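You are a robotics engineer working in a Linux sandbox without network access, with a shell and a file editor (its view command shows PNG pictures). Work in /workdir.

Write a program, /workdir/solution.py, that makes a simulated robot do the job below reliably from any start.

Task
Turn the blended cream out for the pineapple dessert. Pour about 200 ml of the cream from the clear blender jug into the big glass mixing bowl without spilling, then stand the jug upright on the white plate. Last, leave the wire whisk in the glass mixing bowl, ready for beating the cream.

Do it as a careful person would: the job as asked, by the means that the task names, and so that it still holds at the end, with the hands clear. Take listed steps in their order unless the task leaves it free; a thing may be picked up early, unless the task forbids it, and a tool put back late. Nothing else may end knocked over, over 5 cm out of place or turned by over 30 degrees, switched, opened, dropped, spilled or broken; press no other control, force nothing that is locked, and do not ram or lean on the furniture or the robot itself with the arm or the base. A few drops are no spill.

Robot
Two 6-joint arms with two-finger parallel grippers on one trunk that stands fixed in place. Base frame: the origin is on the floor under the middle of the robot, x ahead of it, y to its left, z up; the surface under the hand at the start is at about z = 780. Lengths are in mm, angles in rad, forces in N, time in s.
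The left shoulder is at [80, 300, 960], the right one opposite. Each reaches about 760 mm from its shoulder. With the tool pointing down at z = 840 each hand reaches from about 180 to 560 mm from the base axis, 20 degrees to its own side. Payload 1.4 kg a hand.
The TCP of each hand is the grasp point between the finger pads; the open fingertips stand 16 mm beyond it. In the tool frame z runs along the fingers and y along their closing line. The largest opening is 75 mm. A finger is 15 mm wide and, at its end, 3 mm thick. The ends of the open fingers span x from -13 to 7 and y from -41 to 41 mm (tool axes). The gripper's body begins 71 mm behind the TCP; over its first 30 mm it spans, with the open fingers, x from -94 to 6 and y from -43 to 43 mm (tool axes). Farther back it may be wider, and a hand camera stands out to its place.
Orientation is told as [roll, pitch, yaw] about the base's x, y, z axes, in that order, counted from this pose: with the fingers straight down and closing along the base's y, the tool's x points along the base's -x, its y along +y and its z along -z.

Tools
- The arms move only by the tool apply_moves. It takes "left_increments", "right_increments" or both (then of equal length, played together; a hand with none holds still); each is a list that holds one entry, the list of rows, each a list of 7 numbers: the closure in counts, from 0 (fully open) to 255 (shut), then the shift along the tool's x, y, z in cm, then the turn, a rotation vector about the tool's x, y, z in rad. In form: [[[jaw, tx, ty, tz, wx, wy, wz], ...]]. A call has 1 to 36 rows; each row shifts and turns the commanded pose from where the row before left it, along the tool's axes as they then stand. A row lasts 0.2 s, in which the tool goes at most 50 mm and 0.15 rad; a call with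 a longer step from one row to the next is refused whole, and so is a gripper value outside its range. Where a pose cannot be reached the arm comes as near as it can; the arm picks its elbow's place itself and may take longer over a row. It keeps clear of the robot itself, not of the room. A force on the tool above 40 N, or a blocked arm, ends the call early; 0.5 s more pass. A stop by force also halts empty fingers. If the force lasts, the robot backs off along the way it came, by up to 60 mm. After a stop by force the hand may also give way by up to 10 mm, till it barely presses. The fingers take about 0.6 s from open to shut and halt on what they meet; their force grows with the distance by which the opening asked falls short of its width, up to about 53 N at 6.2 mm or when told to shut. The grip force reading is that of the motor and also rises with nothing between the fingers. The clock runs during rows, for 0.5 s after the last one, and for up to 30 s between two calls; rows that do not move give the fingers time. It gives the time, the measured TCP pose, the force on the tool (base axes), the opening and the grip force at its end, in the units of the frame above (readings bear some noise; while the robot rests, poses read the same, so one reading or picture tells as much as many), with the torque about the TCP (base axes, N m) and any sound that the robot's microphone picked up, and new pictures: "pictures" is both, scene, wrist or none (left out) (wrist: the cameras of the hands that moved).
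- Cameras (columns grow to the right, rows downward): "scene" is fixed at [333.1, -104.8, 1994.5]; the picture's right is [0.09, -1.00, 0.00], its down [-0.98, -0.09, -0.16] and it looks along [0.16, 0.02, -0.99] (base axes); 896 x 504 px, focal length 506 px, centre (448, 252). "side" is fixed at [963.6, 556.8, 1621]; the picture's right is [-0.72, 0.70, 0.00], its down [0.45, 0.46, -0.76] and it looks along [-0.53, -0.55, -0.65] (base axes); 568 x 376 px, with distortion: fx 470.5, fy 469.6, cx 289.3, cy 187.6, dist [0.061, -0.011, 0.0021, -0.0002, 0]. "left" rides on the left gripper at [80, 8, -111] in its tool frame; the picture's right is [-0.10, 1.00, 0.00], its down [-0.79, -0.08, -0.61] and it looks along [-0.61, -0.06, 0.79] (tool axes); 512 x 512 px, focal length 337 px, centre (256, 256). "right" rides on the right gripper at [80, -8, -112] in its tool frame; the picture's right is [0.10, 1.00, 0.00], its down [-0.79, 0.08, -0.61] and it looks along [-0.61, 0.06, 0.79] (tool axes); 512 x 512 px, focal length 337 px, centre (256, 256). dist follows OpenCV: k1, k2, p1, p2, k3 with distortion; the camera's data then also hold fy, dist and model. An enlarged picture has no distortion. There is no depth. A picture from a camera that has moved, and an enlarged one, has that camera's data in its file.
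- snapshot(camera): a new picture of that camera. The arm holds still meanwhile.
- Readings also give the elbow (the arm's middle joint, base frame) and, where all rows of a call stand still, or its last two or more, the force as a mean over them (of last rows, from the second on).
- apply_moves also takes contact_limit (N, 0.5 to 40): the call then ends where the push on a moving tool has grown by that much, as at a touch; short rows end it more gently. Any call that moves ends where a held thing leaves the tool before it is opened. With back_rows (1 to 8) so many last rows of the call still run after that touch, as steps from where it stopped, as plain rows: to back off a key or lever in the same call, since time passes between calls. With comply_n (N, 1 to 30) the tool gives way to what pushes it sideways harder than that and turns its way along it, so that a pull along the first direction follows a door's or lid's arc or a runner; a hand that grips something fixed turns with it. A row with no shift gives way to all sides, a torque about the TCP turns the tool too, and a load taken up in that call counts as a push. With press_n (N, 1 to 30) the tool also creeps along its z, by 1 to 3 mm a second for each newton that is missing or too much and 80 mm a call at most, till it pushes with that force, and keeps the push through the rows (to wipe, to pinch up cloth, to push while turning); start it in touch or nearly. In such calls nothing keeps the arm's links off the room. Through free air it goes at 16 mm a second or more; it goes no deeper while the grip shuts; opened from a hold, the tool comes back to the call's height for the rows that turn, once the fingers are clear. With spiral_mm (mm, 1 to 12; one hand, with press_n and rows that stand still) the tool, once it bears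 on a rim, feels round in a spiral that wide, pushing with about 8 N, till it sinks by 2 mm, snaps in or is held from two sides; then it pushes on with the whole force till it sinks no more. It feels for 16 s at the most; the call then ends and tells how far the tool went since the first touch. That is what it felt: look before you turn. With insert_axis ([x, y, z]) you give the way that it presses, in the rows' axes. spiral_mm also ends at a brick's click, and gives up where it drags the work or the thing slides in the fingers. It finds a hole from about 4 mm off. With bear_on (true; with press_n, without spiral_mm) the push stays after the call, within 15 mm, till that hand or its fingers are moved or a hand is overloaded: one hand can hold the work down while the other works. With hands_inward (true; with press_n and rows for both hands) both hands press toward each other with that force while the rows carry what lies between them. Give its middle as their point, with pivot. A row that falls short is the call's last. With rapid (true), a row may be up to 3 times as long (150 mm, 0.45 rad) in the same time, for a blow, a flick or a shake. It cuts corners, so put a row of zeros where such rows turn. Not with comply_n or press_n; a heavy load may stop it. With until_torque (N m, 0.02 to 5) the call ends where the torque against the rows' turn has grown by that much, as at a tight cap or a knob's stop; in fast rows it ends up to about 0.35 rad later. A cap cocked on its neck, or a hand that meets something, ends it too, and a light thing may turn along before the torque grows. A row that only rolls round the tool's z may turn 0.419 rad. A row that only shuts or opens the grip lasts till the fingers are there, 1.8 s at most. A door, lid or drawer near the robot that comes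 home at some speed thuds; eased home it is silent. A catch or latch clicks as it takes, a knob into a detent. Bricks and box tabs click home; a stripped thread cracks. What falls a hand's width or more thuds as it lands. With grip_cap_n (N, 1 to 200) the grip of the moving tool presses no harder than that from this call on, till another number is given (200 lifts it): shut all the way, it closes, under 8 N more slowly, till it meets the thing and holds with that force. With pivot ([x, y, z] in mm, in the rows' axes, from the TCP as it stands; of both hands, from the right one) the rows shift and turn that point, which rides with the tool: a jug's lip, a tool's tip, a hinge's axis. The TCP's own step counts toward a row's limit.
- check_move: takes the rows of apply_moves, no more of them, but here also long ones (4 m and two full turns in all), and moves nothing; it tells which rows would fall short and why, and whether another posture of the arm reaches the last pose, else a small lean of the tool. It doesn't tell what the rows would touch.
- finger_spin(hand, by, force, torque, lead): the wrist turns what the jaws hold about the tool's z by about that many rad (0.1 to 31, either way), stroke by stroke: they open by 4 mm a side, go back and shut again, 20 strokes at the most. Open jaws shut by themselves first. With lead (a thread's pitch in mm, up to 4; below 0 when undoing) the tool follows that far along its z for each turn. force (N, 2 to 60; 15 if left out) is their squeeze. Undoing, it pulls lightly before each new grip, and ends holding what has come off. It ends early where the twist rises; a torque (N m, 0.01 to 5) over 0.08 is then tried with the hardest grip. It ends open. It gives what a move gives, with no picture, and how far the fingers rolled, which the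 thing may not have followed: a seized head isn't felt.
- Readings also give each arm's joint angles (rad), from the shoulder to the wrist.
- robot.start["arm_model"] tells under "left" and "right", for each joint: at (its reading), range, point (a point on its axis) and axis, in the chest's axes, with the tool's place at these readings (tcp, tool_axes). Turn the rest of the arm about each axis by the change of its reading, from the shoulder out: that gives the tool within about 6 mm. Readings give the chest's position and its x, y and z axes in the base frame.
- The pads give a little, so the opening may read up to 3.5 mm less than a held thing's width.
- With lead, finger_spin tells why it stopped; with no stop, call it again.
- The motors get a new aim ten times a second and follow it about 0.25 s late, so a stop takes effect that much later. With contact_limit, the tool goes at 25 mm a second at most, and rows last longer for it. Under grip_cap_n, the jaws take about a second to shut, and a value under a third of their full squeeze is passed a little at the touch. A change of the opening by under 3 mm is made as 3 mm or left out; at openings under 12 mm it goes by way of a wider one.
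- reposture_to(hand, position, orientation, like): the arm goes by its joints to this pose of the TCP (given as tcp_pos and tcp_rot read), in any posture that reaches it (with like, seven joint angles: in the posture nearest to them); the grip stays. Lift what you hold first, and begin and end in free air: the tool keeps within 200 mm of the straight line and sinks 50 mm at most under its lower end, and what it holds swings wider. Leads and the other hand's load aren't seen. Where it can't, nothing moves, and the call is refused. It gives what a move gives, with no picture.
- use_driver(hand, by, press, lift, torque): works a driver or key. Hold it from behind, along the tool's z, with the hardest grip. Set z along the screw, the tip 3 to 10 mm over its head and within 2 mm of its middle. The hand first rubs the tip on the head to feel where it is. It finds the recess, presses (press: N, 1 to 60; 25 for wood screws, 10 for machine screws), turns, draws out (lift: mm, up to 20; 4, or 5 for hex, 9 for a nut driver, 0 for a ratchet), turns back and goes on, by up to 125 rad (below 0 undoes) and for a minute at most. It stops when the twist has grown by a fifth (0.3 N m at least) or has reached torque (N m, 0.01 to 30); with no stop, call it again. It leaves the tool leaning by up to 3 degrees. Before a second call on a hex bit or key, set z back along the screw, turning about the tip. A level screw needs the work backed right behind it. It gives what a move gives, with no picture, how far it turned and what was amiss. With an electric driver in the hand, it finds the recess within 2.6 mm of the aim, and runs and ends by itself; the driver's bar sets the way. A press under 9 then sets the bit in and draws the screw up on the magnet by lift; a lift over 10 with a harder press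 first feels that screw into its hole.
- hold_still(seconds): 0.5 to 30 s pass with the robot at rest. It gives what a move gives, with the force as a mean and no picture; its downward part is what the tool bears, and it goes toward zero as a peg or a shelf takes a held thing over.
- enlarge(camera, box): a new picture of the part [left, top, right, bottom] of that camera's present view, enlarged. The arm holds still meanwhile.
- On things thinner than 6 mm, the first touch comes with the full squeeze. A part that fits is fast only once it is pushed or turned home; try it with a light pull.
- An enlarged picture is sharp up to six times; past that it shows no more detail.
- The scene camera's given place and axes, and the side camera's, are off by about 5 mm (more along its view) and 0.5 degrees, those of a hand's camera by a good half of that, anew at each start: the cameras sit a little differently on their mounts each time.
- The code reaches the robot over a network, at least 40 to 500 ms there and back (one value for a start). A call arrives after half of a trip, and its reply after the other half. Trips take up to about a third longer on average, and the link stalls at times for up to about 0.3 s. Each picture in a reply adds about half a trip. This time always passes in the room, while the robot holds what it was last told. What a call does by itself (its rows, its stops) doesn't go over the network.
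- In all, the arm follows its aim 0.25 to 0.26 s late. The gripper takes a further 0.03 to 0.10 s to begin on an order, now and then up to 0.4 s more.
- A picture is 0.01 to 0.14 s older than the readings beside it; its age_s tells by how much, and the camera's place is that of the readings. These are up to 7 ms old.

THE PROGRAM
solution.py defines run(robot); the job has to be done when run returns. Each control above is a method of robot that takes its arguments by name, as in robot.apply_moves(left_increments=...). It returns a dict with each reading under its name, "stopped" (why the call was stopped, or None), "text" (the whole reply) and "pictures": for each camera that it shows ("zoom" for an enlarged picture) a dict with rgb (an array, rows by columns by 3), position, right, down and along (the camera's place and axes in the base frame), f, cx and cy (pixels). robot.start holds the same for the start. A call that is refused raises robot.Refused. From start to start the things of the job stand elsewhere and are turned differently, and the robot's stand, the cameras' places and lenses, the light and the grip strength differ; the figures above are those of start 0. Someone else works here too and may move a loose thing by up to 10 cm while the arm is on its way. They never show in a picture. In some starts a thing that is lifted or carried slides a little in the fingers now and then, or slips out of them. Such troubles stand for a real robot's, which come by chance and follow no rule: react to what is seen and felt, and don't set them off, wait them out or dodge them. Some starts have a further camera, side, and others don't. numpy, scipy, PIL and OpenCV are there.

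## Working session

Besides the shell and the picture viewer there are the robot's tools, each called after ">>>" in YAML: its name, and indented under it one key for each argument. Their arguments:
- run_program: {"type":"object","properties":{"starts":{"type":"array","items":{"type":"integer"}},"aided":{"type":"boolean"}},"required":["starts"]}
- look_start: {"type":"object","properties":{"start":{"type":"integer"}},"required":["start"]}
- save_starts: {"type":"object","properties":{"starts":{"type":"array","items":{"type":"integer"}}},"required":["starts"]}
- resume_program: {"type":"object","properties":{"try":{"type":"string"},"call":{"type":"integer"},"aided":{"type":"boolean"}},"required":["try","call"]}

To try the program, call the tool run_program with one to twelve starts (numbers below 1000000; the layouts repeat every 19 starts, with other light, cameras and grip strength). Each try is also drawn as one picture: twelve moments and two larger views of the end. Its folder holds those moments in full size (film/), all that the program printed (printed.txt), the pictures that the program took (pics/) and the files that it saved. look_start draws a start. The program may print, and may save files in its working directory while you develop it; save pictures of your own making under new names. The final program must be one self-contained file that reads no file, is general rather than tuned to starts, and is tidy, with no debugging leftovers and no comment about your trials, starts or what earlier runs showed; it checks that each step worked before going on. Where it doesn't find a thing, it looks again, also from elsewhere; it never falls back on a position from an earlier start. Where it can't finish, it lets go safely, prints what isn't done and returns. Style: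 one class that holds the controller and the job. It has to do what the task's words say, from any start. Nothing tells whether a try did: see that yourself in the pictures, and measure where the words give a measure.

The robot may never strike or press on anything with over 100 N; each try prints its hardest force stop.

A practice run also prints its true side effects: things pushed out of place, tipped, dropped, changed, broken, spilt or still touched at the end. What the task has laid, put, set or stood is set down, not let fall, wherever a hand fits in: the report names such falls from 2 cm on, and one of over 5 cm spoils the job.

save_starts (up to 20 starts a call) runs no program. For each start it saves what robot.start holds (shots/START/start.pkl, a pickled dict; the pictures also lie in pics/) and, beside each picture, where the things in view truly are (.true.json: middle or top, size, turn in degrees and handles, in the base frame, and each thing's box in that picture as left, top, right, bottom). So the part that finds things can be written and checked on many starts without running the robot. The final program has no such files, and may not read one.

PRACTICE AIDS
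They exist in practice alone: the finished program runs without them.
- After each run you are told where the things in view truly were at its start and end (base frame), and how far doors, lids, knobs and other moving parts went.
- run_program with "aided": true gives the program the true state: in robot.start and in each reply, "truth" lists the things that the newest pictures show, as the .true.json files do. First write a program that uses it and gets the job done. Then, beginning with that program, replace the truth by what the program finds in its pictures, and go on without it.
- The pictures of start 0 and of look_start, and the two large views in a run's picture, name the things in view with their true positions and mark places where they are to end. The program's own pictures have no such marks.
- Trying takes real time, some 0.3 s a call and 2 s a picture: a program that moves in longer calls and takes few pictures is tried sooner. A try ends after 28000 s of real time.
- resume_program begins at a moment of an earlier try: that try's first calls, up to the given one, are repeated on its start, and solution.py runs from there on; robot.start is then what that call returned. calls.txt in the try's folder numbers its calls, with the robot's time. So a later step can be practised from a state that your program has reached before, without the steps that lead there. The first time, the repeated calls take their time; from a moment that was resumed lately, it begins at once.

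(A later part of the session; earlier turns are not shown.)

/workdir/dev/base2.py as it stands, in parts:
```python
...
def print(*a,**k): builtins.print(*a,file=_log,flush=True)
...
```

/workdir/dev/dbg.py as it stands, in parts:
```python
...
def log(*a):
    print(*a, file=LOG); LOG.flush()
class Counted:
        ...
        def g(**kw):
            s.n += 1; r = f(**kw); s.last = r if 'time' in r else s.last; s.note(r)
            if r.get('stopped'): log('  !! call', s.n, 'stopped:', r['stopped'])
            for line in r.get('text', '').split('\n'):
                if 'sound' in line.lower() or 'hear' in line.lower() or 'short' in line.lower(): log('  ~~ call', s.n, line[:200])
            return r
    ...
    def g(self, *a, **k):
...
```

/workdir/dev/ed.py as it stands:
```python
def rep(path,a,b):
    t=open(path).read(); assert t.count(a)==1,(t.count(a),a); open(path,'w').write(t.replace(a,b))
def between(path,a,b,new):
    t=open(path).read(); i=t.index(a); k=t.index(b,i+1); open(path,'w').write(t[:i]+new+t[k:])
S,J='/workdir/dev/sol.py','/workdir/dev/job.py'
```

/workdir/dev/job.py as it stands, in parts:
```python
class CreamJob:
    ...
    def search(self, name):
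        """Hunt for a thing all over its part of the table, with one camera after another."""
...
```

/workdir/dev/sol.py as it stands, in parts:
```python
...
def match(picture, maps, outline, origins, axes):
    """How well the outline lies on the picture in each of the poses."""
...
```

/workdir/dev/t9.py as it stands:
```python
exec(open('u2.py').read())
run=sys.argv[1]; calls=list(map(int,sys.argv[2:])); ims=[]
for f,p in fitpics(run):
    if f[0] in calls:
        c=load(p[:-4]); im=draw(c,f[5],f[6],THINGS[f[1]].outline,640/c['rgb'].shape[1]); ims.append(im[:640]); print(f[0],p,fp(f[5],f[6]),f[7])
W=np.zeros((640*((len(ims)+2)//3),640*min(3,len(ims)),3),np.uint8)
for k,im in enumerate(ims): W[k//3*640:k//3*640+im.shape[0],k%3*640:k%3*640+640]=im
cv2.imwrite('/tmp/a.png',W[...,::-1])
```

```bash
cd /workdir/runs; cat > /workdir/dev/lg.sh <<'E'
#!/bin/bash
# lg.sh RUN FROM TO : compact log lines between calls
awk -v a=$2 -v b=$3 '{ if (match($0,/\[[0-9]+[]|]/)) n=substr($0,RSTART+1,RLENGTH-2)+0; if (n>=a && n<=b) print }' /workdir/runs/$1/log.txt | sed 's/  */ /g; s/\. / /g; s/\.\]/]/g' | cut -c1-${4:-150}
E
chmod +x /workdir/dev/lg.sh; /workdir/dev/lg.sh 039_start65 30 62
```

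```text
 [30] fit whisk scene (438 -16 789 y83.8 t-3.9 s-0.3) 0.348 d [-23 4 -9] [ 5.6 0 83.6]
 scan -> (438 -16 789 y83.8 t-3.9 s-0.3) 0.348
 [31] fit whisk side (442 9 799 y82.5 t-4.1 s0.4) 0.587 d [25 -2 -2] [ 0.3 0.1 -1.3]
 search -> (442 9 799 y82.5 t-4.1 s0.4) 0.587
 [31|66s] take_jug right STEEP_GRIPS0
 [31|66s] reach_for right STEEP_GRIPS0
 [33] fit jug side (686 68 780 y-19.1 t0.0 s0.5) 0.458 d [-0 0 -0] [0.5 0 0 ]
 [35] fit near jug right (696 73 800 y-19.5 t-1.9 s2.4) 0.073 d [ 8 9 20] [ 2.4 -1.9 -0.4]
 [35] fit near jug right (696 74 800 y-19.3 t-1.8 s2.3) 0.074 d [-0 1 0] [-0.1 0.1 0.2]
 reach_for -> False
 [37|92s] view_jug
 [38] fit jug side (686 68 779 y-18.9 t0.1 s0.6) 0.456 d [-0 0 -1] [0.6 0.1 0.2]
 [39] fit jug scene (686 68 780 y-17.8 t0.1 s-0.0) 0.449 d [ 0 -0 0] [-0 0.1 1.1]
 [41] fit jug left (702 40 815 y-20.3 t-3.9 s-1.1) 0.244 d [ 25 -22 35] [-1.2 -3.9 -1.3]
 [41] fit jug left (702 40 815 y-20.3 t-3.9 s-1.1) 0.248 d [-0 0 0] [-0 0 0]
 [43] fit jug left (704 38 814 y-20.3 t-3.7 s-1.6) 0.437 d [ 2 -2 -1] [-0.4 0.2 -0 ]
 [46] fit jug right (719 68 819 y-15.9 t-4.4 s0.8) 0.045 d [32 10 39] [ 0.9 -4.4 3 ]
 [46] fit jug right (720 68 819 y-15.8 t-4.6 s1.0) 0.050 d [0 0 0] [ 0.1 -0.1 0.1]
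 [47] fit jug side (686 68 779 y-18.9 t0.1 s0.6) 0.460 d [-0 0 -0] [0 0 0]
 [47] fit jug scene (686 68 780 y-17.8 t0.1 s-0.1) 0.450 d [-0 -0 -0] [-0 0 -0]
 [47] fit jug left (704 37 814 y-20.3 t-3.7 s-1.6) 0.439 d [ 0 -0 0] [-0 -0 0]
 view_jug -> ((686 68 779 y-18.9 t0.1 s0.6) 0.460, (686 68 780 y-17.8 t0.1 s-0.1) 0.450, (704 37 814 y-20.3 t-3.7 s-1.6) 0.439)
 !! RAISED the jug was not where the hand went for it
[47|115s] pour_cream
 [47|115s] fetch_jug pouring_goal
 [48] fit jug side (686 68 779 y-18.9 t0.0 s0.6) 0.451 d [ 1 -0 -1] [0.6 0 0 ]
 [49] fit bowl side (612 -170 785 y3.3 t0.1 s0.2) 0.389 d [ 0 -1 5] [0.2 0.1 3.3]
 [50] fit plate side (497 355 783 y0.8 t0.0 s0.2) 0.740 d [-0 0 3] [0.2 0 0.7]
 [51] fit whisk side (442 9 799 y82.5 t-4.6 s0.3) 0.579 d [ 1 0 -1] [ 0.3 -0.5 -0 ]
 [51|115s] take_jug right STEEP_GRIPS0
 [51|115s] reach_for right STEEP_GRIPS0
 [53] fit jug side (686 68 780 y-18.9 t0.1 s0.6) 0.454 d [-1 0 -0] [ 0.6 0.1 -0 ]
 [55] fit near jug right (694 79 800 y-17.9 t0.3 s3.9) 0.057 d [ 4 13 20] [3.9 0.3 1.1]
 [55] fit near jug right (695 79 800 y-17.8 t0.2 s4.2) 0.061 d [0 0 0] [ 0.3 -0.1 0 ]
 reach_for -> False
 [57|142s] view_jug
 [58] fit jug side (686 68 780 y-18.9 t0.1 s0.6) 0.455 d [-1 0 -0] [ 0.6 0.1 -0 ]
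 [59] fit jug scene (686 68 780 y-17.8 t0.0 s-0.0) 0.451 d [ 0 -0 0] [-0 0 1.2]
 [61] fit jug left (700 40 816 y-20.4 t-3.5 s-1.3) 0.245 d [ 23 -22 36] [-1.3 -3.5 -1.4]
 [61] fit jug left (700 40 816 y-20.4 t-3.5 s-1.3) 0.248 d [-0 0 0] [ 0 -0 0]
```

```bash
cd /workdir/runs; grep -n "take_jug\|set_down\|RAISED\|!!\|pour_to\|gauge\|place_jug" 039_start1015/log.txt | sed 's/  */ /g' | cut -c1-170 | head -40
```

```text
60: [31|58s] take_jug right STEEP_GRIPS0
78: [45|90s] pour_to -0.52 1.32
102: pour_to -> 1.33
103: [67|132s] gauge -0.52 1.33
108: gauge -> 94.91
114: [73|140s] pour_to -0.52 1.34
130: pour_to -> 1.35
131: [87|173s] gauge -0.52 1.35
136: gauge -> 76.95
138:[90|181s] place_jug
141: [91|181s] set_down [575 175 810 y-60.0 t-0.0]
158: [106|206s] take_jug left HANDLE_GRIPS0
173: [117|234s] set_down [505 356 817 y-105.0 t-0.0] plate
189: !! call 132 stopped: stopped in row 3 (left hand): the force on the tool passed its limit at 40 N (the readings are from after the stop); the commanded pose is now t
191: !! RAISED the arm with the jug was stopped
192:[132|265s] place_jug
197: !! RAISED there is no place to pass the jug on
198:[133|265s] place_jug
203: !! RAISED there is no place to pass the jug on
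204:[134|265s] place_jug
209: [135|265s] set_down [611 174 810 y-63.6 t0.0]
230: !! RAISED there is no place to pass the jug on
231:[144|277s] place_jug
262: !! RAISED the jug is nowhere to be seen
263:[163|317s] place_jug
294: !! RAISED the jug is nowhere to be seen
295:[182|362s] place_jug
326: !! RAISED the jug is nowhere to be seen
327:[201|404s] place_jug
358: !! RAISED the jug is nowhere to be seen
359:[220|448s] place_jug
390: !! RAISED the jug is nowhere to be seen
391:CHECKPOINT place_jug call 239
426: !! RAISED the jug is nowhere to be seen
```

View /workdir/runs/039_start1015/film.png

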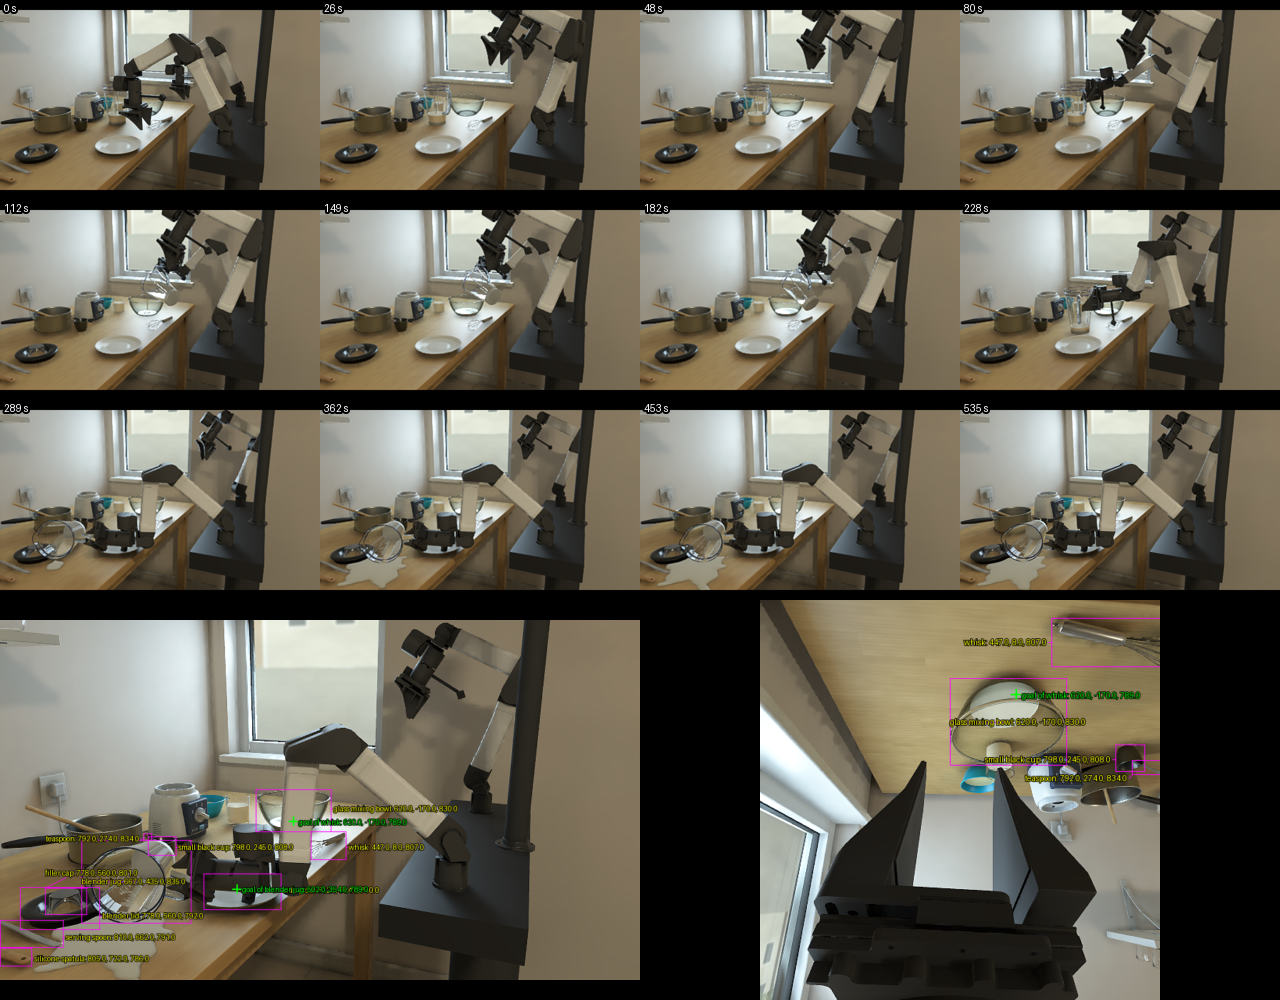

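```bash
/workdir/dev/lg.sh 039_start1015 106 146 175; /workdir/dev/lg.sh 039_start1015 31 42 150 | grep -v "reach_for"
```

```text
 [106] fit whisk side (452 13 800 y83.2 t-4.2 s-0.2) 0.506 d [ 3 0 -0] [-0.2 -0 -0.5]
 [106|206s] take_jug left HANDLE_GRIPS0
 [106|206s] reach_for left HANDLE_GRIPS0
 [108] fit jug side (609 177 780 y-58.9 t-0.1 s0.3) 0.422 d [ 0 -0 -0] [ 0.3 -0.1 0 ]
 [109] left at [490 235 989] err [0 0 4] [-0.2 -0.4 0.1] lag 4 gap 40.0 F [-1.4, -0.2, 2.0]
 [110] fit near jug left (608 169 794 y-62.0 t-2.6 s1.2) 0.332 d [ 6 -6 14] [ 1.1 -2.7 -3.1]
 [110] fit near jug left (608 169 795 y-62.8 t-2.6 s1.2) 0.332 d [0 0 0] [-0.1 -0 -0.7]
 [111] left at [506 249 969] err [-1 -1 5] [-0.2 -0.3 0.3] lag 5 gap 40.0 F [-0.8, -0.2, 2.6]
 [112] fit near jug left (606 174 795 y-61.4 t-2.1 s1.8) 0.284 d [-5 1 0] [0.6 0.6 1.3]
 [113] left at [517 260 945] err [-3 -0 -3] [-0.3 0.6 -0.4] lag 3 gap 40.0 F [-5.0, 1.4, 4.0]
 [114] left at [539 270 937] err [-1 -0 -0] [-0 -0.2 0.2] lag 3 gap 40.0 F [-3.4, 0.3, 2.2]
 [115] left at [557 282 941] err [-1 3 5] [-0.2 -1.1 0.9] lag 7 gap 40.0 F [-5.2, 0.4, 1.5]
 reach_for -> True
 [116] left at [559 281 942] err [2 1 6] [-1.1 -1.8 0.2] lag 7 gap 15.9 F [-2.6, 1.3, 1.6]
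 [117] fit jug scene (611 174 782 y-63.6 t1.0 s0.0) 0.313 d [ 4 -0 2] [ 0.1 1 -4.7]
 fetch_jug -> [505 356 817 y-105.0 t-0.0]
 [117|234s] set_down [505 356 817 y-105.0 t-0.0] plate
 [117|234s] carry [505 356 817 y-105.0 t-0.0]
 [118] left at [ 536 456 1002] err [ 3 -5 24] [-1.7 -2.6 -0.1] lag 14 gap 16.6 F [-0.9, -2.7, -0.8]
 [119] fit jug side (513 332 812 y-104.3 t0.9 s-0.7) 0.051 d [21 14 -5] [-0.7 0.9 0.7]
 [120] fit jug scene (489 345 815 y-107.3 t-3.3 s-1.2) 0.075 d [ 14 -13 -2] [-1.3 -3.2 -2.3]
 [121] fit jug side (462 373 841 y-98.0 t17.0 s-10.3) 0.162 d [ -5 -46 24] [-11.3 16.3 5.4]
 [122] fit jug scene (508 391 826 y-100.8 t-6.1 s-20.6) 0.187 d [-35 -7 9] [-20.3 -6.8 5.3]
 [123] left at [496 453 978] err [ 14 33 -17] [-9 8.6 6.7] lag 44 gap 16.6 F [1.6, 4.3, 2.7]
 [124] fit jug side (505 363 813 y-104.5 t4.9 s2.8) 0.060 d [-7 -2 -4] [ 2.9 4.8 -3.7]
 [125] fit jug scene (507 354 809 y-105.2 t0.2 s-1.3) 0.117 d [ 1 2 -8] [-1.3 0.3 -4.4]
 [126] fit jug side (447 386 821 y-100.0 t17.0 s-15.4) 0.190 d [-18 -63 4] [-15.4 16.8 -1.5]
 [127] left at [537 479 885] err [ 32 34 -89] [-27.2 26.9 2.2] lag 54 gap 16.6 F [-4.1, 3.3, 8.7]
 [128] fit jug scene (524 378 808 y-101.6 t7.6 s-1.1) 0.103 d [-25 14 -9] [-1 7.6 -1.7]
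 [129] fit jug side (498 349 809 y-96.0 t4.8 s2.1) 0.091 d [ 8 -6 -8] [2 4.9 4.1]
 [130] fit jug scene (530 354 790 y-94.6 t15.4 s-0.6) 0.173 d [ -3 24 -27] [-1.3 15.4 5.3]
 [131] fit jug side (484 407 911 y-82.7 t27.6 s2.4) 0.203 d [-46 -30 94] [-1.9 27.8 17.5]
 !! call 132 stopped: stopped in row 3 (left hand): the force on the tool passed its limit at 40 N (the readings are from after the stop); the commanded pose is now the measur
 [132] left at [542 485 880] err [0 0 0] [-0 -0 -0] lag 50 gap 16.6 F [1.4, 0.6, -4.1]
 !! RAISED the arm with the jug was stopped
[132|265s] place_jug
 [133] fit plate side (506 352 786 y1.5 t0.0 s0.3) 0.736 d [ 1 -3 6] [0.3 0 0.4]
 [133|265s] fetch_jug plate_goal
 [133|265s] no_plan there is no place to pass the jug on
 no_plan -> there is no place to pass the jug on
 !! RAISED there is no place to pass the jug on
[133|265s] place_jug
 [134] fit plate side (506 352 786 y2.5 t0.0 s0.2) 0.734 d [ 0 -0 6] [0.2 0 1.1]
 [134|265s] fetch_jug plate_goal
 [134|265s] no_plan there is no place to pass the jug on
 no_plan -> there is no place to pass the jug on
 !! RAISED there is no place to pass the jug on
[134|265s] place_jug
 [135] fit plate side (506 352 786 y2.6 t0.1 s0.2) 0.735 d [-0 -0 6] [0.2 0.1 0 ]
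 [135|265s] fetch_jug plate_goal
 [135|265s] no_plan there is no place to pass the jug on
 [135|265s] put_back
 [135|265s] set_down [611 174 810 y-63.6 t0.0]
 [135|265s] carry [611 174 780 y-63.6 t0.0]
 ~~ call 136 left hand out of reach, approached as far as the arm can: row 1 (row 1: joint 4 at its end (1 is at the shoulder); short by 38.0 mm and 0.14 rad)
 [136] left at [542 485 880] err [-50 200 72] [-11.8 26.5 -23.4] lag 326 gap 16.6 F [0.2, 0.1, -2.2]
 [136|268s] let_go left HANDLE_GRIPS0
 ~~ call 137 left hand out of reach, approached as far as the arm can: row 1 (row 1: joint 4 at its end (1 is at the shoulder); short by 45.0 mm and 0.087 rad)
 [137] left at [542 485 880] err [-0 0 0] [-0 0 -0] lag 13 gap 16.6 F [-0.3, 0.6, -3.1]
 [138] left at [542 486 878] err [-0 0 -2] [0.1 0.5 0.1] lag 12 gap 39.6 F [1.6, -0.6, -2.6]
 ~~ call 139 left hand out of reach, approached as far as the arm can: row 1 (row 1: joint 4 at its end (1 is at the shoulder); short by 5.0 mm and 0.017 rad)
 [139] left at [542 486 878] err [20 4 -1] [0.1 0.5 0.1] lag 34 gap 39.6 F [0.8, 2.1, -2.3]
 ~~ call 140 left hand out of reach, approached as far as the arm can: row 1 (row 1: joint 4 at its end (1 is at the shoulder); short by 6.0 mm and 0.017 rad)
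 [140] left at [542 486 878] err [41 7 -9] [0.1 0.5 0.1] lag 53 gap 39.6 F [0.1, 0.3, -2.7]
 ~~ call 141 left hand out of reach, approached as far as the arm can: row 1 (row 1: joint 4 at its end (1 is at the shoulder); short by 6.0 mm and 0.0 rad)
 [141] left at [542 486 878] err [ 61 10 -24] [0.1 0.5 0.1] lag 68 gap 39.6 F [0.9, 0.4, -3.0]
 ~~ call 142 left hand out of reach, approached as far as the arm can: row 1 (row 1: joint 4 at its end (1 is at the shoulder); short by 10.0 mm and 0.0 rad)
 [142] left at [542 486 878] err [ 84 14 -48] [0.1 0.5 0.1] lag 91 gap 39.6 F [0.5, 0.4, -2.2]
 ~~ call 143 left hand out of reach, approached as far as the arm can: row 1 (row 1: joint 4 at its end (1 is at the shoulder); short by 20.0 mm and 0.052 rad)
 [143] left at [542 486 878] err [ 84 14 -186] [0.1 0.5 0.1] lag 205 gap 39.6 F [-0.1, 0.4, -2.9]
 ~~ call 144 left hand out of reach, approached as far as the arm can: row 4 (row 4: joint 4 at its end (1 is at the shoulder); short by 4.0 mm and 0.017 rad)
 [144] left at [542 486 878] err [ 264 186 -271] [-42.6 -59.1 31.1] lag 421 gap 39.6 F [-0.2, -0.6, -2.2]
 no_plan -> there is no place to pass the jug on
 !! RAISED there is no place to pass the jug on
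[144|277s] place_jug
 [145] fit jug side (619 188 779 y-64.5 t-0.0 s0.1) 0.043 d [-9 13 -1] [ 0.1 -0 -0.8]
 [146] fit jug scene (598 183 769 y-62.0 t-0.0 s-0.0) 0.080 d [-14 -8 -11] [-0 -0 1.6]
 [146|277s] scan jug side [611.21, 174.32, 780.0] 120 120
 [31] fit whisk side (451 10 800 y83.7 t-3.8 s0.2) 0.519 d [-19 41 2] [-0 0.4 -2.3]
 search -> (451 10 800 y83.7 t-3.8 s0.2) 0.519
 [31|58s] take_jug right STEEP_GRIPS0
 [33] fit jug side (693 67 780 y-18.6 t0.2 s-0.5) 0.417 d [-0 -0 0] [-0.5 0.2 0.5]
 [35] fit near jug right (707 81 805 y-21.6 t-5.0 s2.1) 0.331 d [ 8 18 25] [ 2 -5.1 -2.6]
 [35] fit near jug right (707 81 805 y-21.7 t-5.1 s2.2) 0.339 d [ 0 0 -0] [ 0.1 -0 -0.1]
 [36] right at [569 73 991] err [-3 -3 1] [0.1 0.7 0.4] lag 5 gap 40.0 F [-4.6, -3.0, 0.5]
 [37] fit near jug right (701 85 809 y-22.1 t-4.3 s2.4) 0.271 d [-6 1 4] [ 0.1 0.8 -0.4]
 [38] right at [575 97 972] err [-0 -1 2] [-0.3 -0.5 -0.2] lag 5 gap 40.0 F [-2.7, -2.1, 2.2]
 [39] right at [583 118 951] err [-1 -0 3] [ 0.1 -0.7 0.2] lag 7 gap 40.0 F [-5.1, -3.1, 0.8]
 [40] right at [589 140 956] err [-2 4 11] [ 1.2 -1.9 1 ] lag 17 gap 40.0 F [-7.2, -4.4, 2.2]
 [41] right at [588 142 956] err [-3 5 11] [ 1.1 -2.3 1.5] lag 17 gap 16.6 F [-7.6, -5.1, 1.4]
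 [42] fit jug scene (698 70 780 y-29.9 t0.5 s0.1) 0.384 d [ 3 5 -0] [ 0.1 0.5 -10.8]
 fetch_jug -> [402 -43 899 y-30.0 t57.3]
 [42|83s] carry [402 -43 899 y-30.0 t57.3]
```

```bash
cd /workdir/dev; python t9.py 039_start65 35 46 55 | tail -3
```

```text
35 /workdir/runs/039_start65/pics/045_right.png (696 73 800 y-19.5 t-1.9 s2.4) 0.07261621299295985
46 /workdir/runs/039_start65/pics/060_right.png (719 68 819 y-15.9 t-4.4 s0.8) 0.04527287910689854
55 /workdir/runs/039_start65/pics/071_right.png (694 79 800 y-17.9 t0.3 s3.9) 0.05672721813513146
```

View /tmp/a.png

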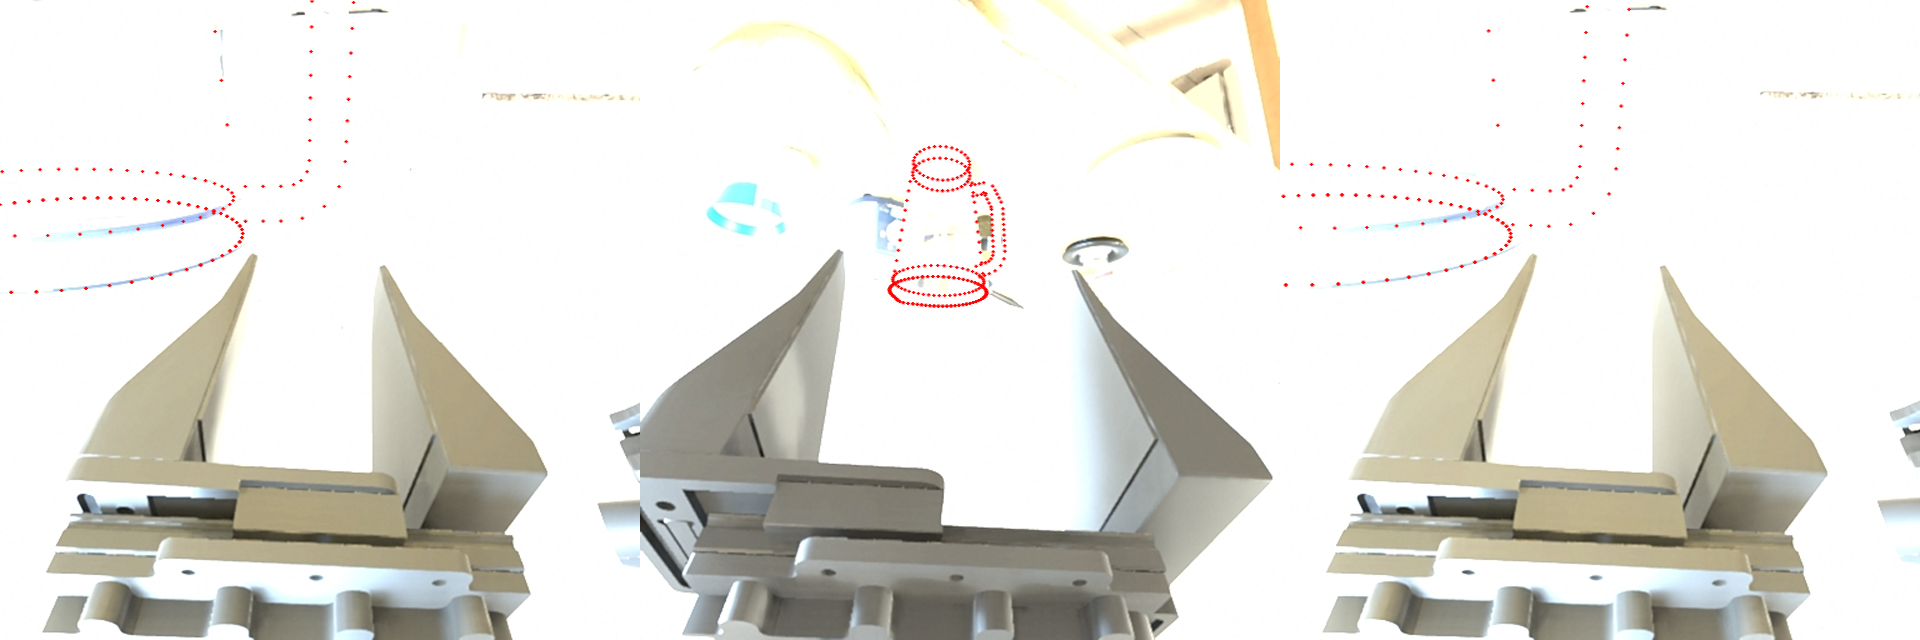

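```bash
cd /workdir/dev; python - <<'E'
import cv2,glob,numpy as np
P=sorted(glob.glob('/workdir/runs/039_start65/pics/*_right.png'))[:5]+sorted(glob.glob('/workdir/runs/039_start65/pics/*_left.png'))[:3]
print([p[-13:] for p in P]); ims=[cv2.resize(cv2.imread(p),(320,320)) for p in P]
cv2.imwrite('/tmp/b.png',np.vstack([np.hstack(ims[:4]),np.hstack(ims[4:8])]))
import os
rows=[]
for d in sorted(glob.glob('/workdir/runs/03[3-9]_*')):
    r=[]
    for c in ('left','right'):
        P=sorted(glob.glob(d+f'/pics/*_{c}.png'))
        if len(P)>1: r.append('%3d %.2f'%(cv2.imread(P[0]).mean(),np.mean([(cv2.imread(p).min(-1)>245).mean() for p in P[1:4]])))
    rows.append(d[14:].replace('start','')+' '+'|'.join(r))
print('; '.join(rows))
E
python t9.py 039_start1015 119 120 121 122 126 131
```

```text
['000_right.png', '022_right.png', '027_right.png', '036_right.png', '045_right.png', '/000_left.png', '/015_left.png', '/016_left.png']
033_23 129 0.04|132 0.01; 033_30  96 0.00| 96 0.00; 033_32  97 0.00|102 0.00; 033_39 123 0.02|116 0.02; 033_40 128 0.05|107 0.00; 033_41  97 0.01| 84 0.00; 033_47 105 0.02|103 0.00; 033_48  92 0.01| 96 0.00; 033_50 109 0.01|115 0.04; 033_52 101 0.00| 85 0.00; 035_1003 111 0.03|129 0.02; 035_1007 102 0.00|100 0.00; 035_1012  97 0.00|105 0.01; 035_1015  96 0.00| 92 0.00; 035_1017 105 0.01|118 0.01; 035_1018  91 0.00| 99 0.01; 035_48  92 0.01| 96 0.01; 035_52 101 0.00| 85 0.00; 036_1000  87 0.00| 86 0.01; 036_1001  94 0.00|107 0.00; 036_1002 116 0.03|106 0.00; 036_1004 119 0.00|114 0.03; 036_1005  99 0.00| 85 0.00; 036_1014 117 0.00| 95 0.01; 036_1015  96 0.00| 92 0.00; 036_46  97 0.00| 93 0.00; 036_52 101 0.00| 85 0.00; 036_58  99 0.03| 87 0.00; 037_1001  94 0.00|107 0.00; 037_1004 119 0.01|114 0.02; 037_1005  99 0.00| 85 0.00; 037_1014 117 0.00|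 95 0.01; 037_1015  96 0.00| 92 0.00; 037_46  97 0.00| 93 0.00; 037_52 101 0.00| 85 0.00; 037_58  99 0.01| 87 0.00; 038_46  97 0.00| 93 0.00; 039_1015  96 0.00| 92 0.00; 039_41  97 0.02| 84 0.00; 039_46  97 0.00| 93 0.00; 039_50 109 0.03|115 0.04; 039_58  99 0.01| 87 0.00; 039_65 109 0.00|229 0.65Traceback (most recent call last):
  File "/workdir/dev/t9.py", line 8, in <module>
    cv2.imwrite('/tmp/a.png',W[...,::-1])
    ~~~~~~~~~~~^^^^^^^^^^^^^^^^^^^^^^^^^^
cv2.error: OpenCV(4.12.0) /io/opencv/modules/imgcodecs/src/loadsave.cpp:1146: error: (-215:Assertion failed) !_img.empty() in function 'imwrite'
```

View /tmp/b.png

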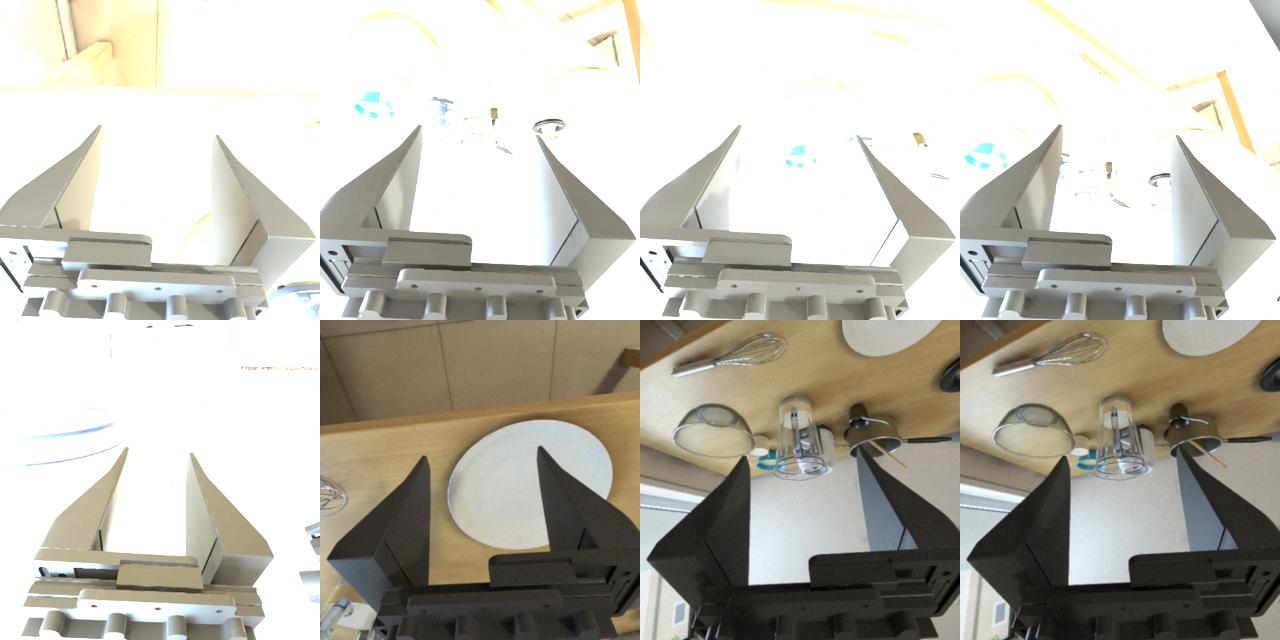

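View /tmp/a.png

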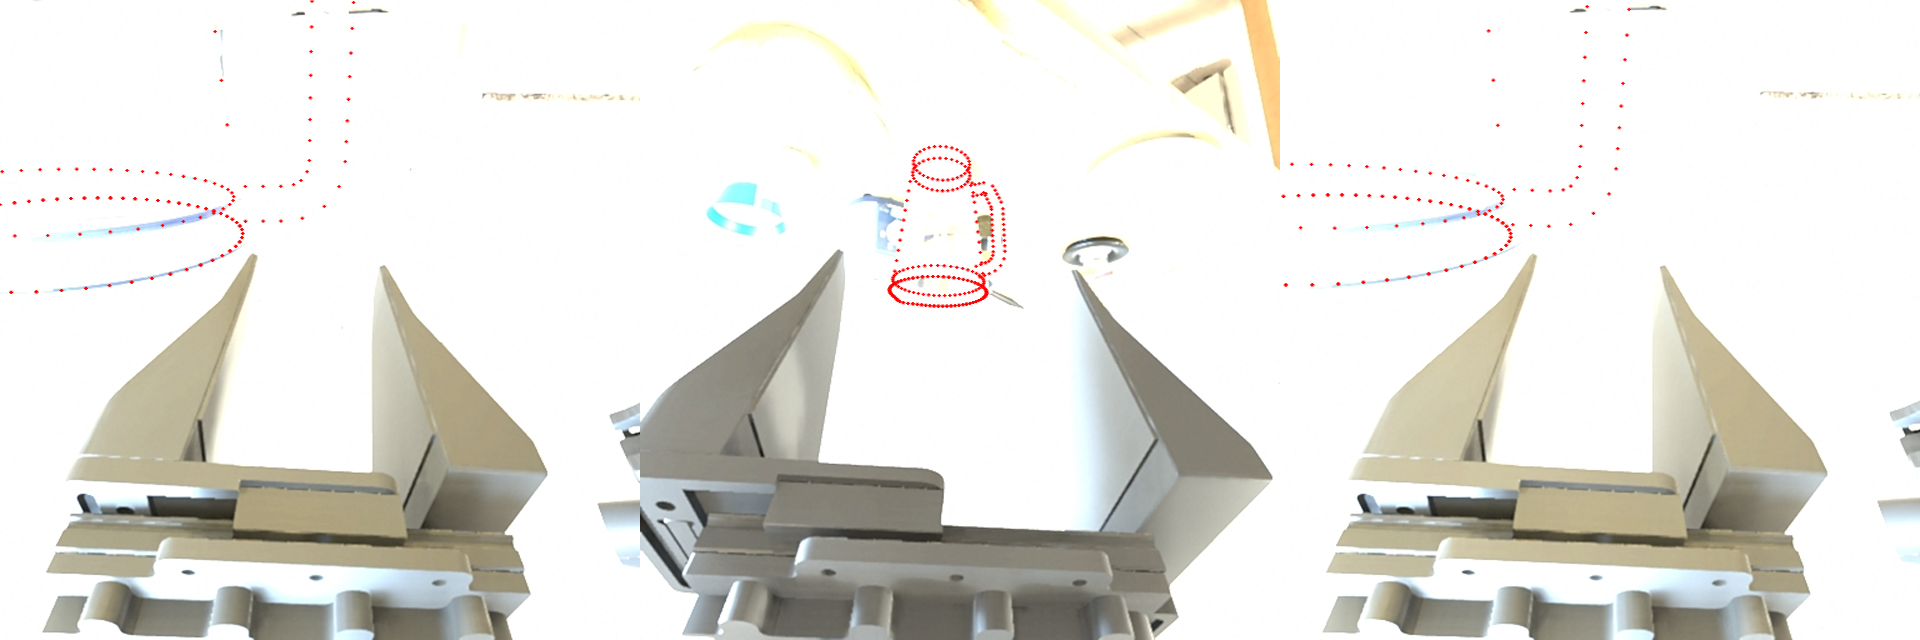

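```bash
cd /workdir/dev; ls ../runs/039_start1015/pics/*.png | wc -l; ls ../runs/039_start1015/pics/*.png | xargs -n1 basename | sed -n '60,110p' | tr '\n' ' '; grep -n "^11[5-9] \|^12[0-9] " ../runs/039_start1015/calls.txt | tr '\n' ';'; sed -n 30,40p u2.py
```

```text
145
130_zoom.png 131_zoom.png 134_zoom.png 136_left.png 138_left.png 144_zoom.png 146_zoom.png 147_zoom.png 149_zoom.png 150_zoom.png 152_zoom.png 153_zoom.png 154_zoom.png 157_zoom.png 158_zoom.png 159_zoom.png 160_zoom.png 162_zoom.png 163_zoom.png 164_zoom.png 175_zoom.png 176_zoom.png 177_zoom.png 178_zoom.png 179_zoom.png 180_zoom.png 183_right.png 185_zoom.png 187_right.png 191_right.png 194_left.png 196_zoom.png 197_zoom.png 198_zoom.png 199_zoom.png 201_zoom.png 202_zoom.png 204_right.png 206_zoom.png 209_right.png 212_right.png 215_left.png 218_zoom.png 219_zoom.png 220_zoom.png 221_zoom.png 222_zoom.png 223_zoom.png 225_right.png 227_zoom.png 230_right.png 115:115 231.7 s apply_moves;116:116 234.1 s apply_moves;117:117 234.2 s enlarge;118:118 240.2 s apply_moves;119:119 240.3 s enlarge;120:120 241.1 s enlarge;121:121 242.2 s enlarge;122:122 245.2 s enlarge;123:123 249.9 s apply_moves;124:124 250.0 s enlarge;125:125 251.1 s enlarge;126:126 252.2 s enlarge;127:127 256.6 s apply_moves;128:128 256.7 s enlarge;129:129 257.8 s enlarge;            c=C[j]
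            if np.allclose(c['position'],f[9]['position'],atol=.06) and abs(c['f']-f[9]['f'])<.1 and abs(c['cx']-f[9]['cx'])<.1 and abs(c['cy']-f[9]['cy'])<.1:
                out.append((f,P[j])); k=j+1; break
    return out
```

```bash
cd /workdir/dev; python - <<'E'
from ed import *
rep('/workdir/dev/u2.py',"np.allclose(c['position'],f[9]['position'],atol=.06)","np.allclose(c['position'],f[9]['position'],atol=.06 if c['f']<400 else 30)")
E
python t9.py 039_start1015 117 119 120 122 126 131
```

```text
117 /workdir/runs/039_start1015/pics/176_zoom.png (611 174 782 y-63.6 t1.0 s0.0) 0.31272915541770024
```

View /tmp/a.png

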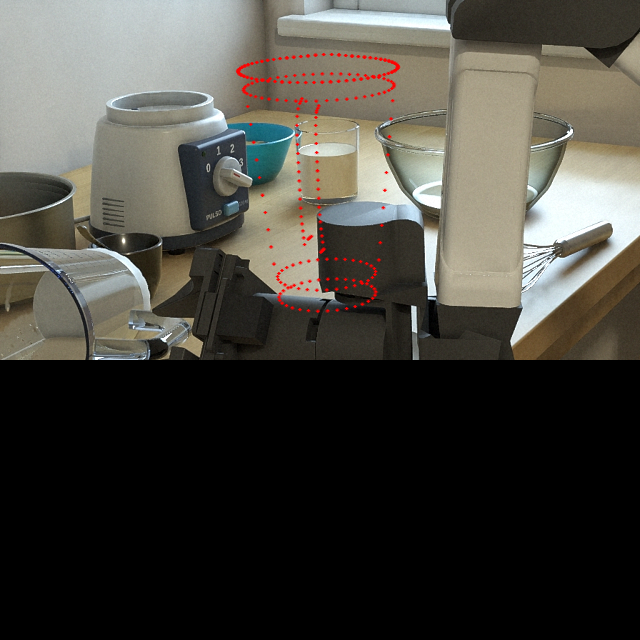

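```bash
cd /workdir/dev; python - <<'E'
import cv2,numpy as np
ims=[]
for n in (144,146,147,152,153,157,158,162):
    im=cv2.imread(f'/workdir/runs/039_start1015/pics/{n}_zoom.png'); im=cv2.resize(im,(480,int(480*im.shape[0]/im.shape[1]))); W=np.zeros((330,480,3),np.uint8); W[:im.shape[0]]=im[:330]; cv2.putText(W,str(n),(5,20),0,.7,(0,0,255),2); ims.append(W)
cv2.imwrite('/tmp/b.png',np.vstack([np.hstack(ims[:4]),np.hstack(ims[4:8])]))
E
```

```text
(no output)
```

View /tmp/b.png

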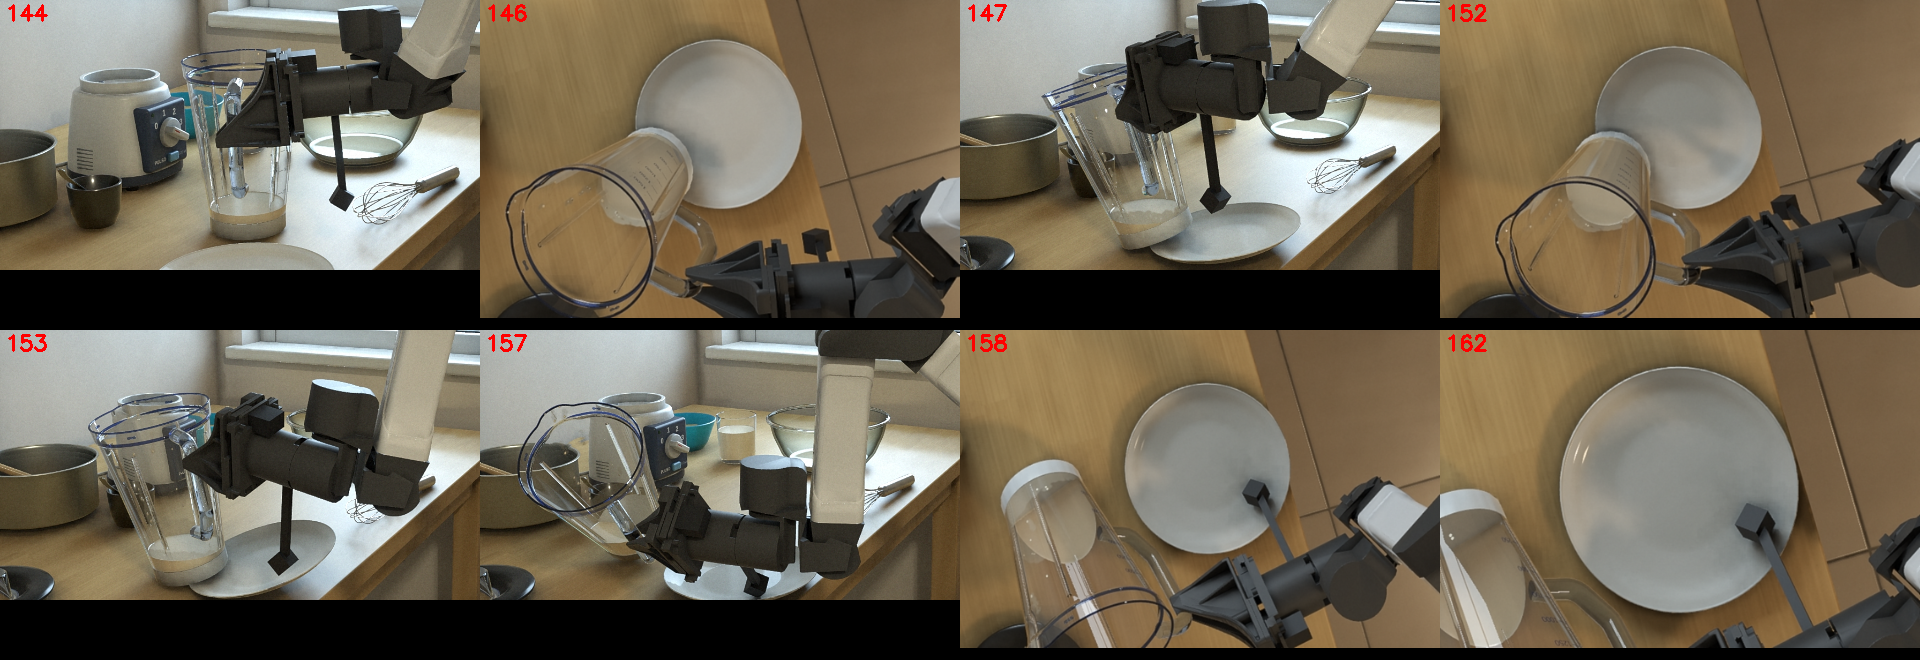

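```bash
cd /workdir/runs; python - <<'E'
import glob,re
for d in sorted(glob.glob('03[3-9]_*')):
    try: L=open(d+'/log.txt').read().split('\n')
    except: continue
    out=[]
    for i,l in enumerate(L):
        if re.search(r'\] carry \[',l):
            tilt='P' if 't57' in l else 'U'
            for j in range(i+1,i+5):
                m=re.search(r'fit jug \S+ \(.*\) (\S+) d \[(.*?)\] \[(.*?)\]',L[j])
                if m and 'let_go' not in ''.join(L[i:j]):
                    e=re.search(r'err \[(.*?)\]',L[j-1]); g=re.search(r'gap (\S+)',L[j-1])
                    if tilt=='U': out.append('e%d d%s r%s s%s g%s'%(float(e.group(1).split()[2]),','.join('%d'%float(x) for x in m.group(2).split()),','.join('%.0f'%float(x) for x in m.group(3).split()),m.group(1)[1:4],g.group(1)))
                    break
    if out: print(d.replace('_start',' '),' | '.join(out[:3]))
E
```

```text
033 23 e10 d-9,0,-2 r-0,1,-2 s.40 g15.0
033 30 e9 d-1,-18,2 r-3,1,-1 s.24 g8.1 | e13 d-8,4,5 r1,-0,-0 s.44 g15.2 | e12 d-7,-4,9 r-2,1,-1 s.40 g15.5
033 32 e11 d-6,10,-3 r2,1,-2 s.42 g14.4
033 39 e15 d9,-9,6 r-6,-1,-3 s.43 g14.3
033 40 e6 d-13,0,0 r-1,1,-1 s.40 g16.3 | e4 d-9,-4,4 r-1,2,-0 s.36 g15.2
033 41 e9 d10,-12,10 r0,0,-2 s.46 g15.7 | e11 d-9,-5,-5 r1,0,-3 s.45 g16.6 | e2 d1,-7,1 r1,1,-2 s.42 g15.5
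033 47 e13 d-8,-7,9 r-1,-0,0 s.41 g14.4 | e9 d-7,-10,5 r-1,3,-1 s.42 g14.8
033 50 e10 d-3,18,0 r2,-2,-0 s.37 g15.7 | e6 d7,2,12 r-0,-1,0 s.39 g16.6
035 1003 e13 d8,-7,1 r-1,0,-2 s.41 g16.3 | e7 d-4,1,-1 r-0,2,-1 s.41 g15.2
035 1007 e7 d10,-21,9 r-2,-1,-0 s.40 g15.0 | e4 d-8,-5,0 r-3,2,-1 s.40 g15.0
035 1012 e10 d-2,6,6 r1,-1,1 s.44 g15.1 | e3 d20,5,15 r1,-6,0 s.44 g15.3
035 1017 e3 d9,-22,13 r-4,-2,2 s.39 g14.6
035 1018 e2 d-11,5,-1 r3,1,2 s.33 g5.2 | e10 d5,-8,-3 r-0,1,1 s.47 g16.7 | e1 d-13,2,-11 r3,3,-2 s.41 g15.1
035 48 e6 d8,-24,18 r-3,-2,-0 s.42 g15.2
036 1000 e11 d1,14,-6 r-1,-2,1 s.42 g15.4 | e7 d2,3,10 r-0,-2,-0 s.35 g15.3
036 1002 e-1 d-5,4,0 r1,2,-0 s.41 g15.0
037 1001 e15 d-6,-18,-3 r-2,-0,-0 s.41 g15.6
037 1004 e12 d-12,11,1 r1,1,-1 s.36 g15.0 | e9 d-11,1,-1 r-1,6,0 s.26 g15.4
037 1005 e19 d-1,-33,-18 r-10,8,5 s.38 g16.5 | e4 d17,2,10 r-1,-1,-0 s.41 g16.5
037 1014 e10 d-9,-14,3 r-6,2,-0 s.27 g7.9 | e12 d-13,-5,1 r-1,0,2 s.40 g15.2 | e12 d-1,-11,17 r-1,3,-0 s.41 g15.5
037 1015 e4 d14,9,9 r-1,-5,2 s.43 g14.8
037 52 e0 d-8,9,-1 r3,2,-3 s.42 g15.0
037 58 e20 d-28,-22,-5 r-10,10,-0 s.45 g16.4
039 1015 e24 d21,14,-5 r-1,1,1 s.05 g16.6
039 41 e8 d5,-4,9 r0,0,-1 s.45 g15.4 | e9 d-11,3,-8 r1,1,-1 s.45 g16.2 | e5 d-1,-6,1 r1,2,-1 s.43 g15.8
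039 46 e1 d21,11,4 r-1,-5,1 s.37 g15.8
039 50 e12 d-7,16,-1 r1,-2,-1 s.41 g15.4 | e7 d7,5,9 r-0,-1,-9 s.39 g16.6
039 58 e16 d-6,-4,1 r-0,0,-1 s.43 g16.0
```

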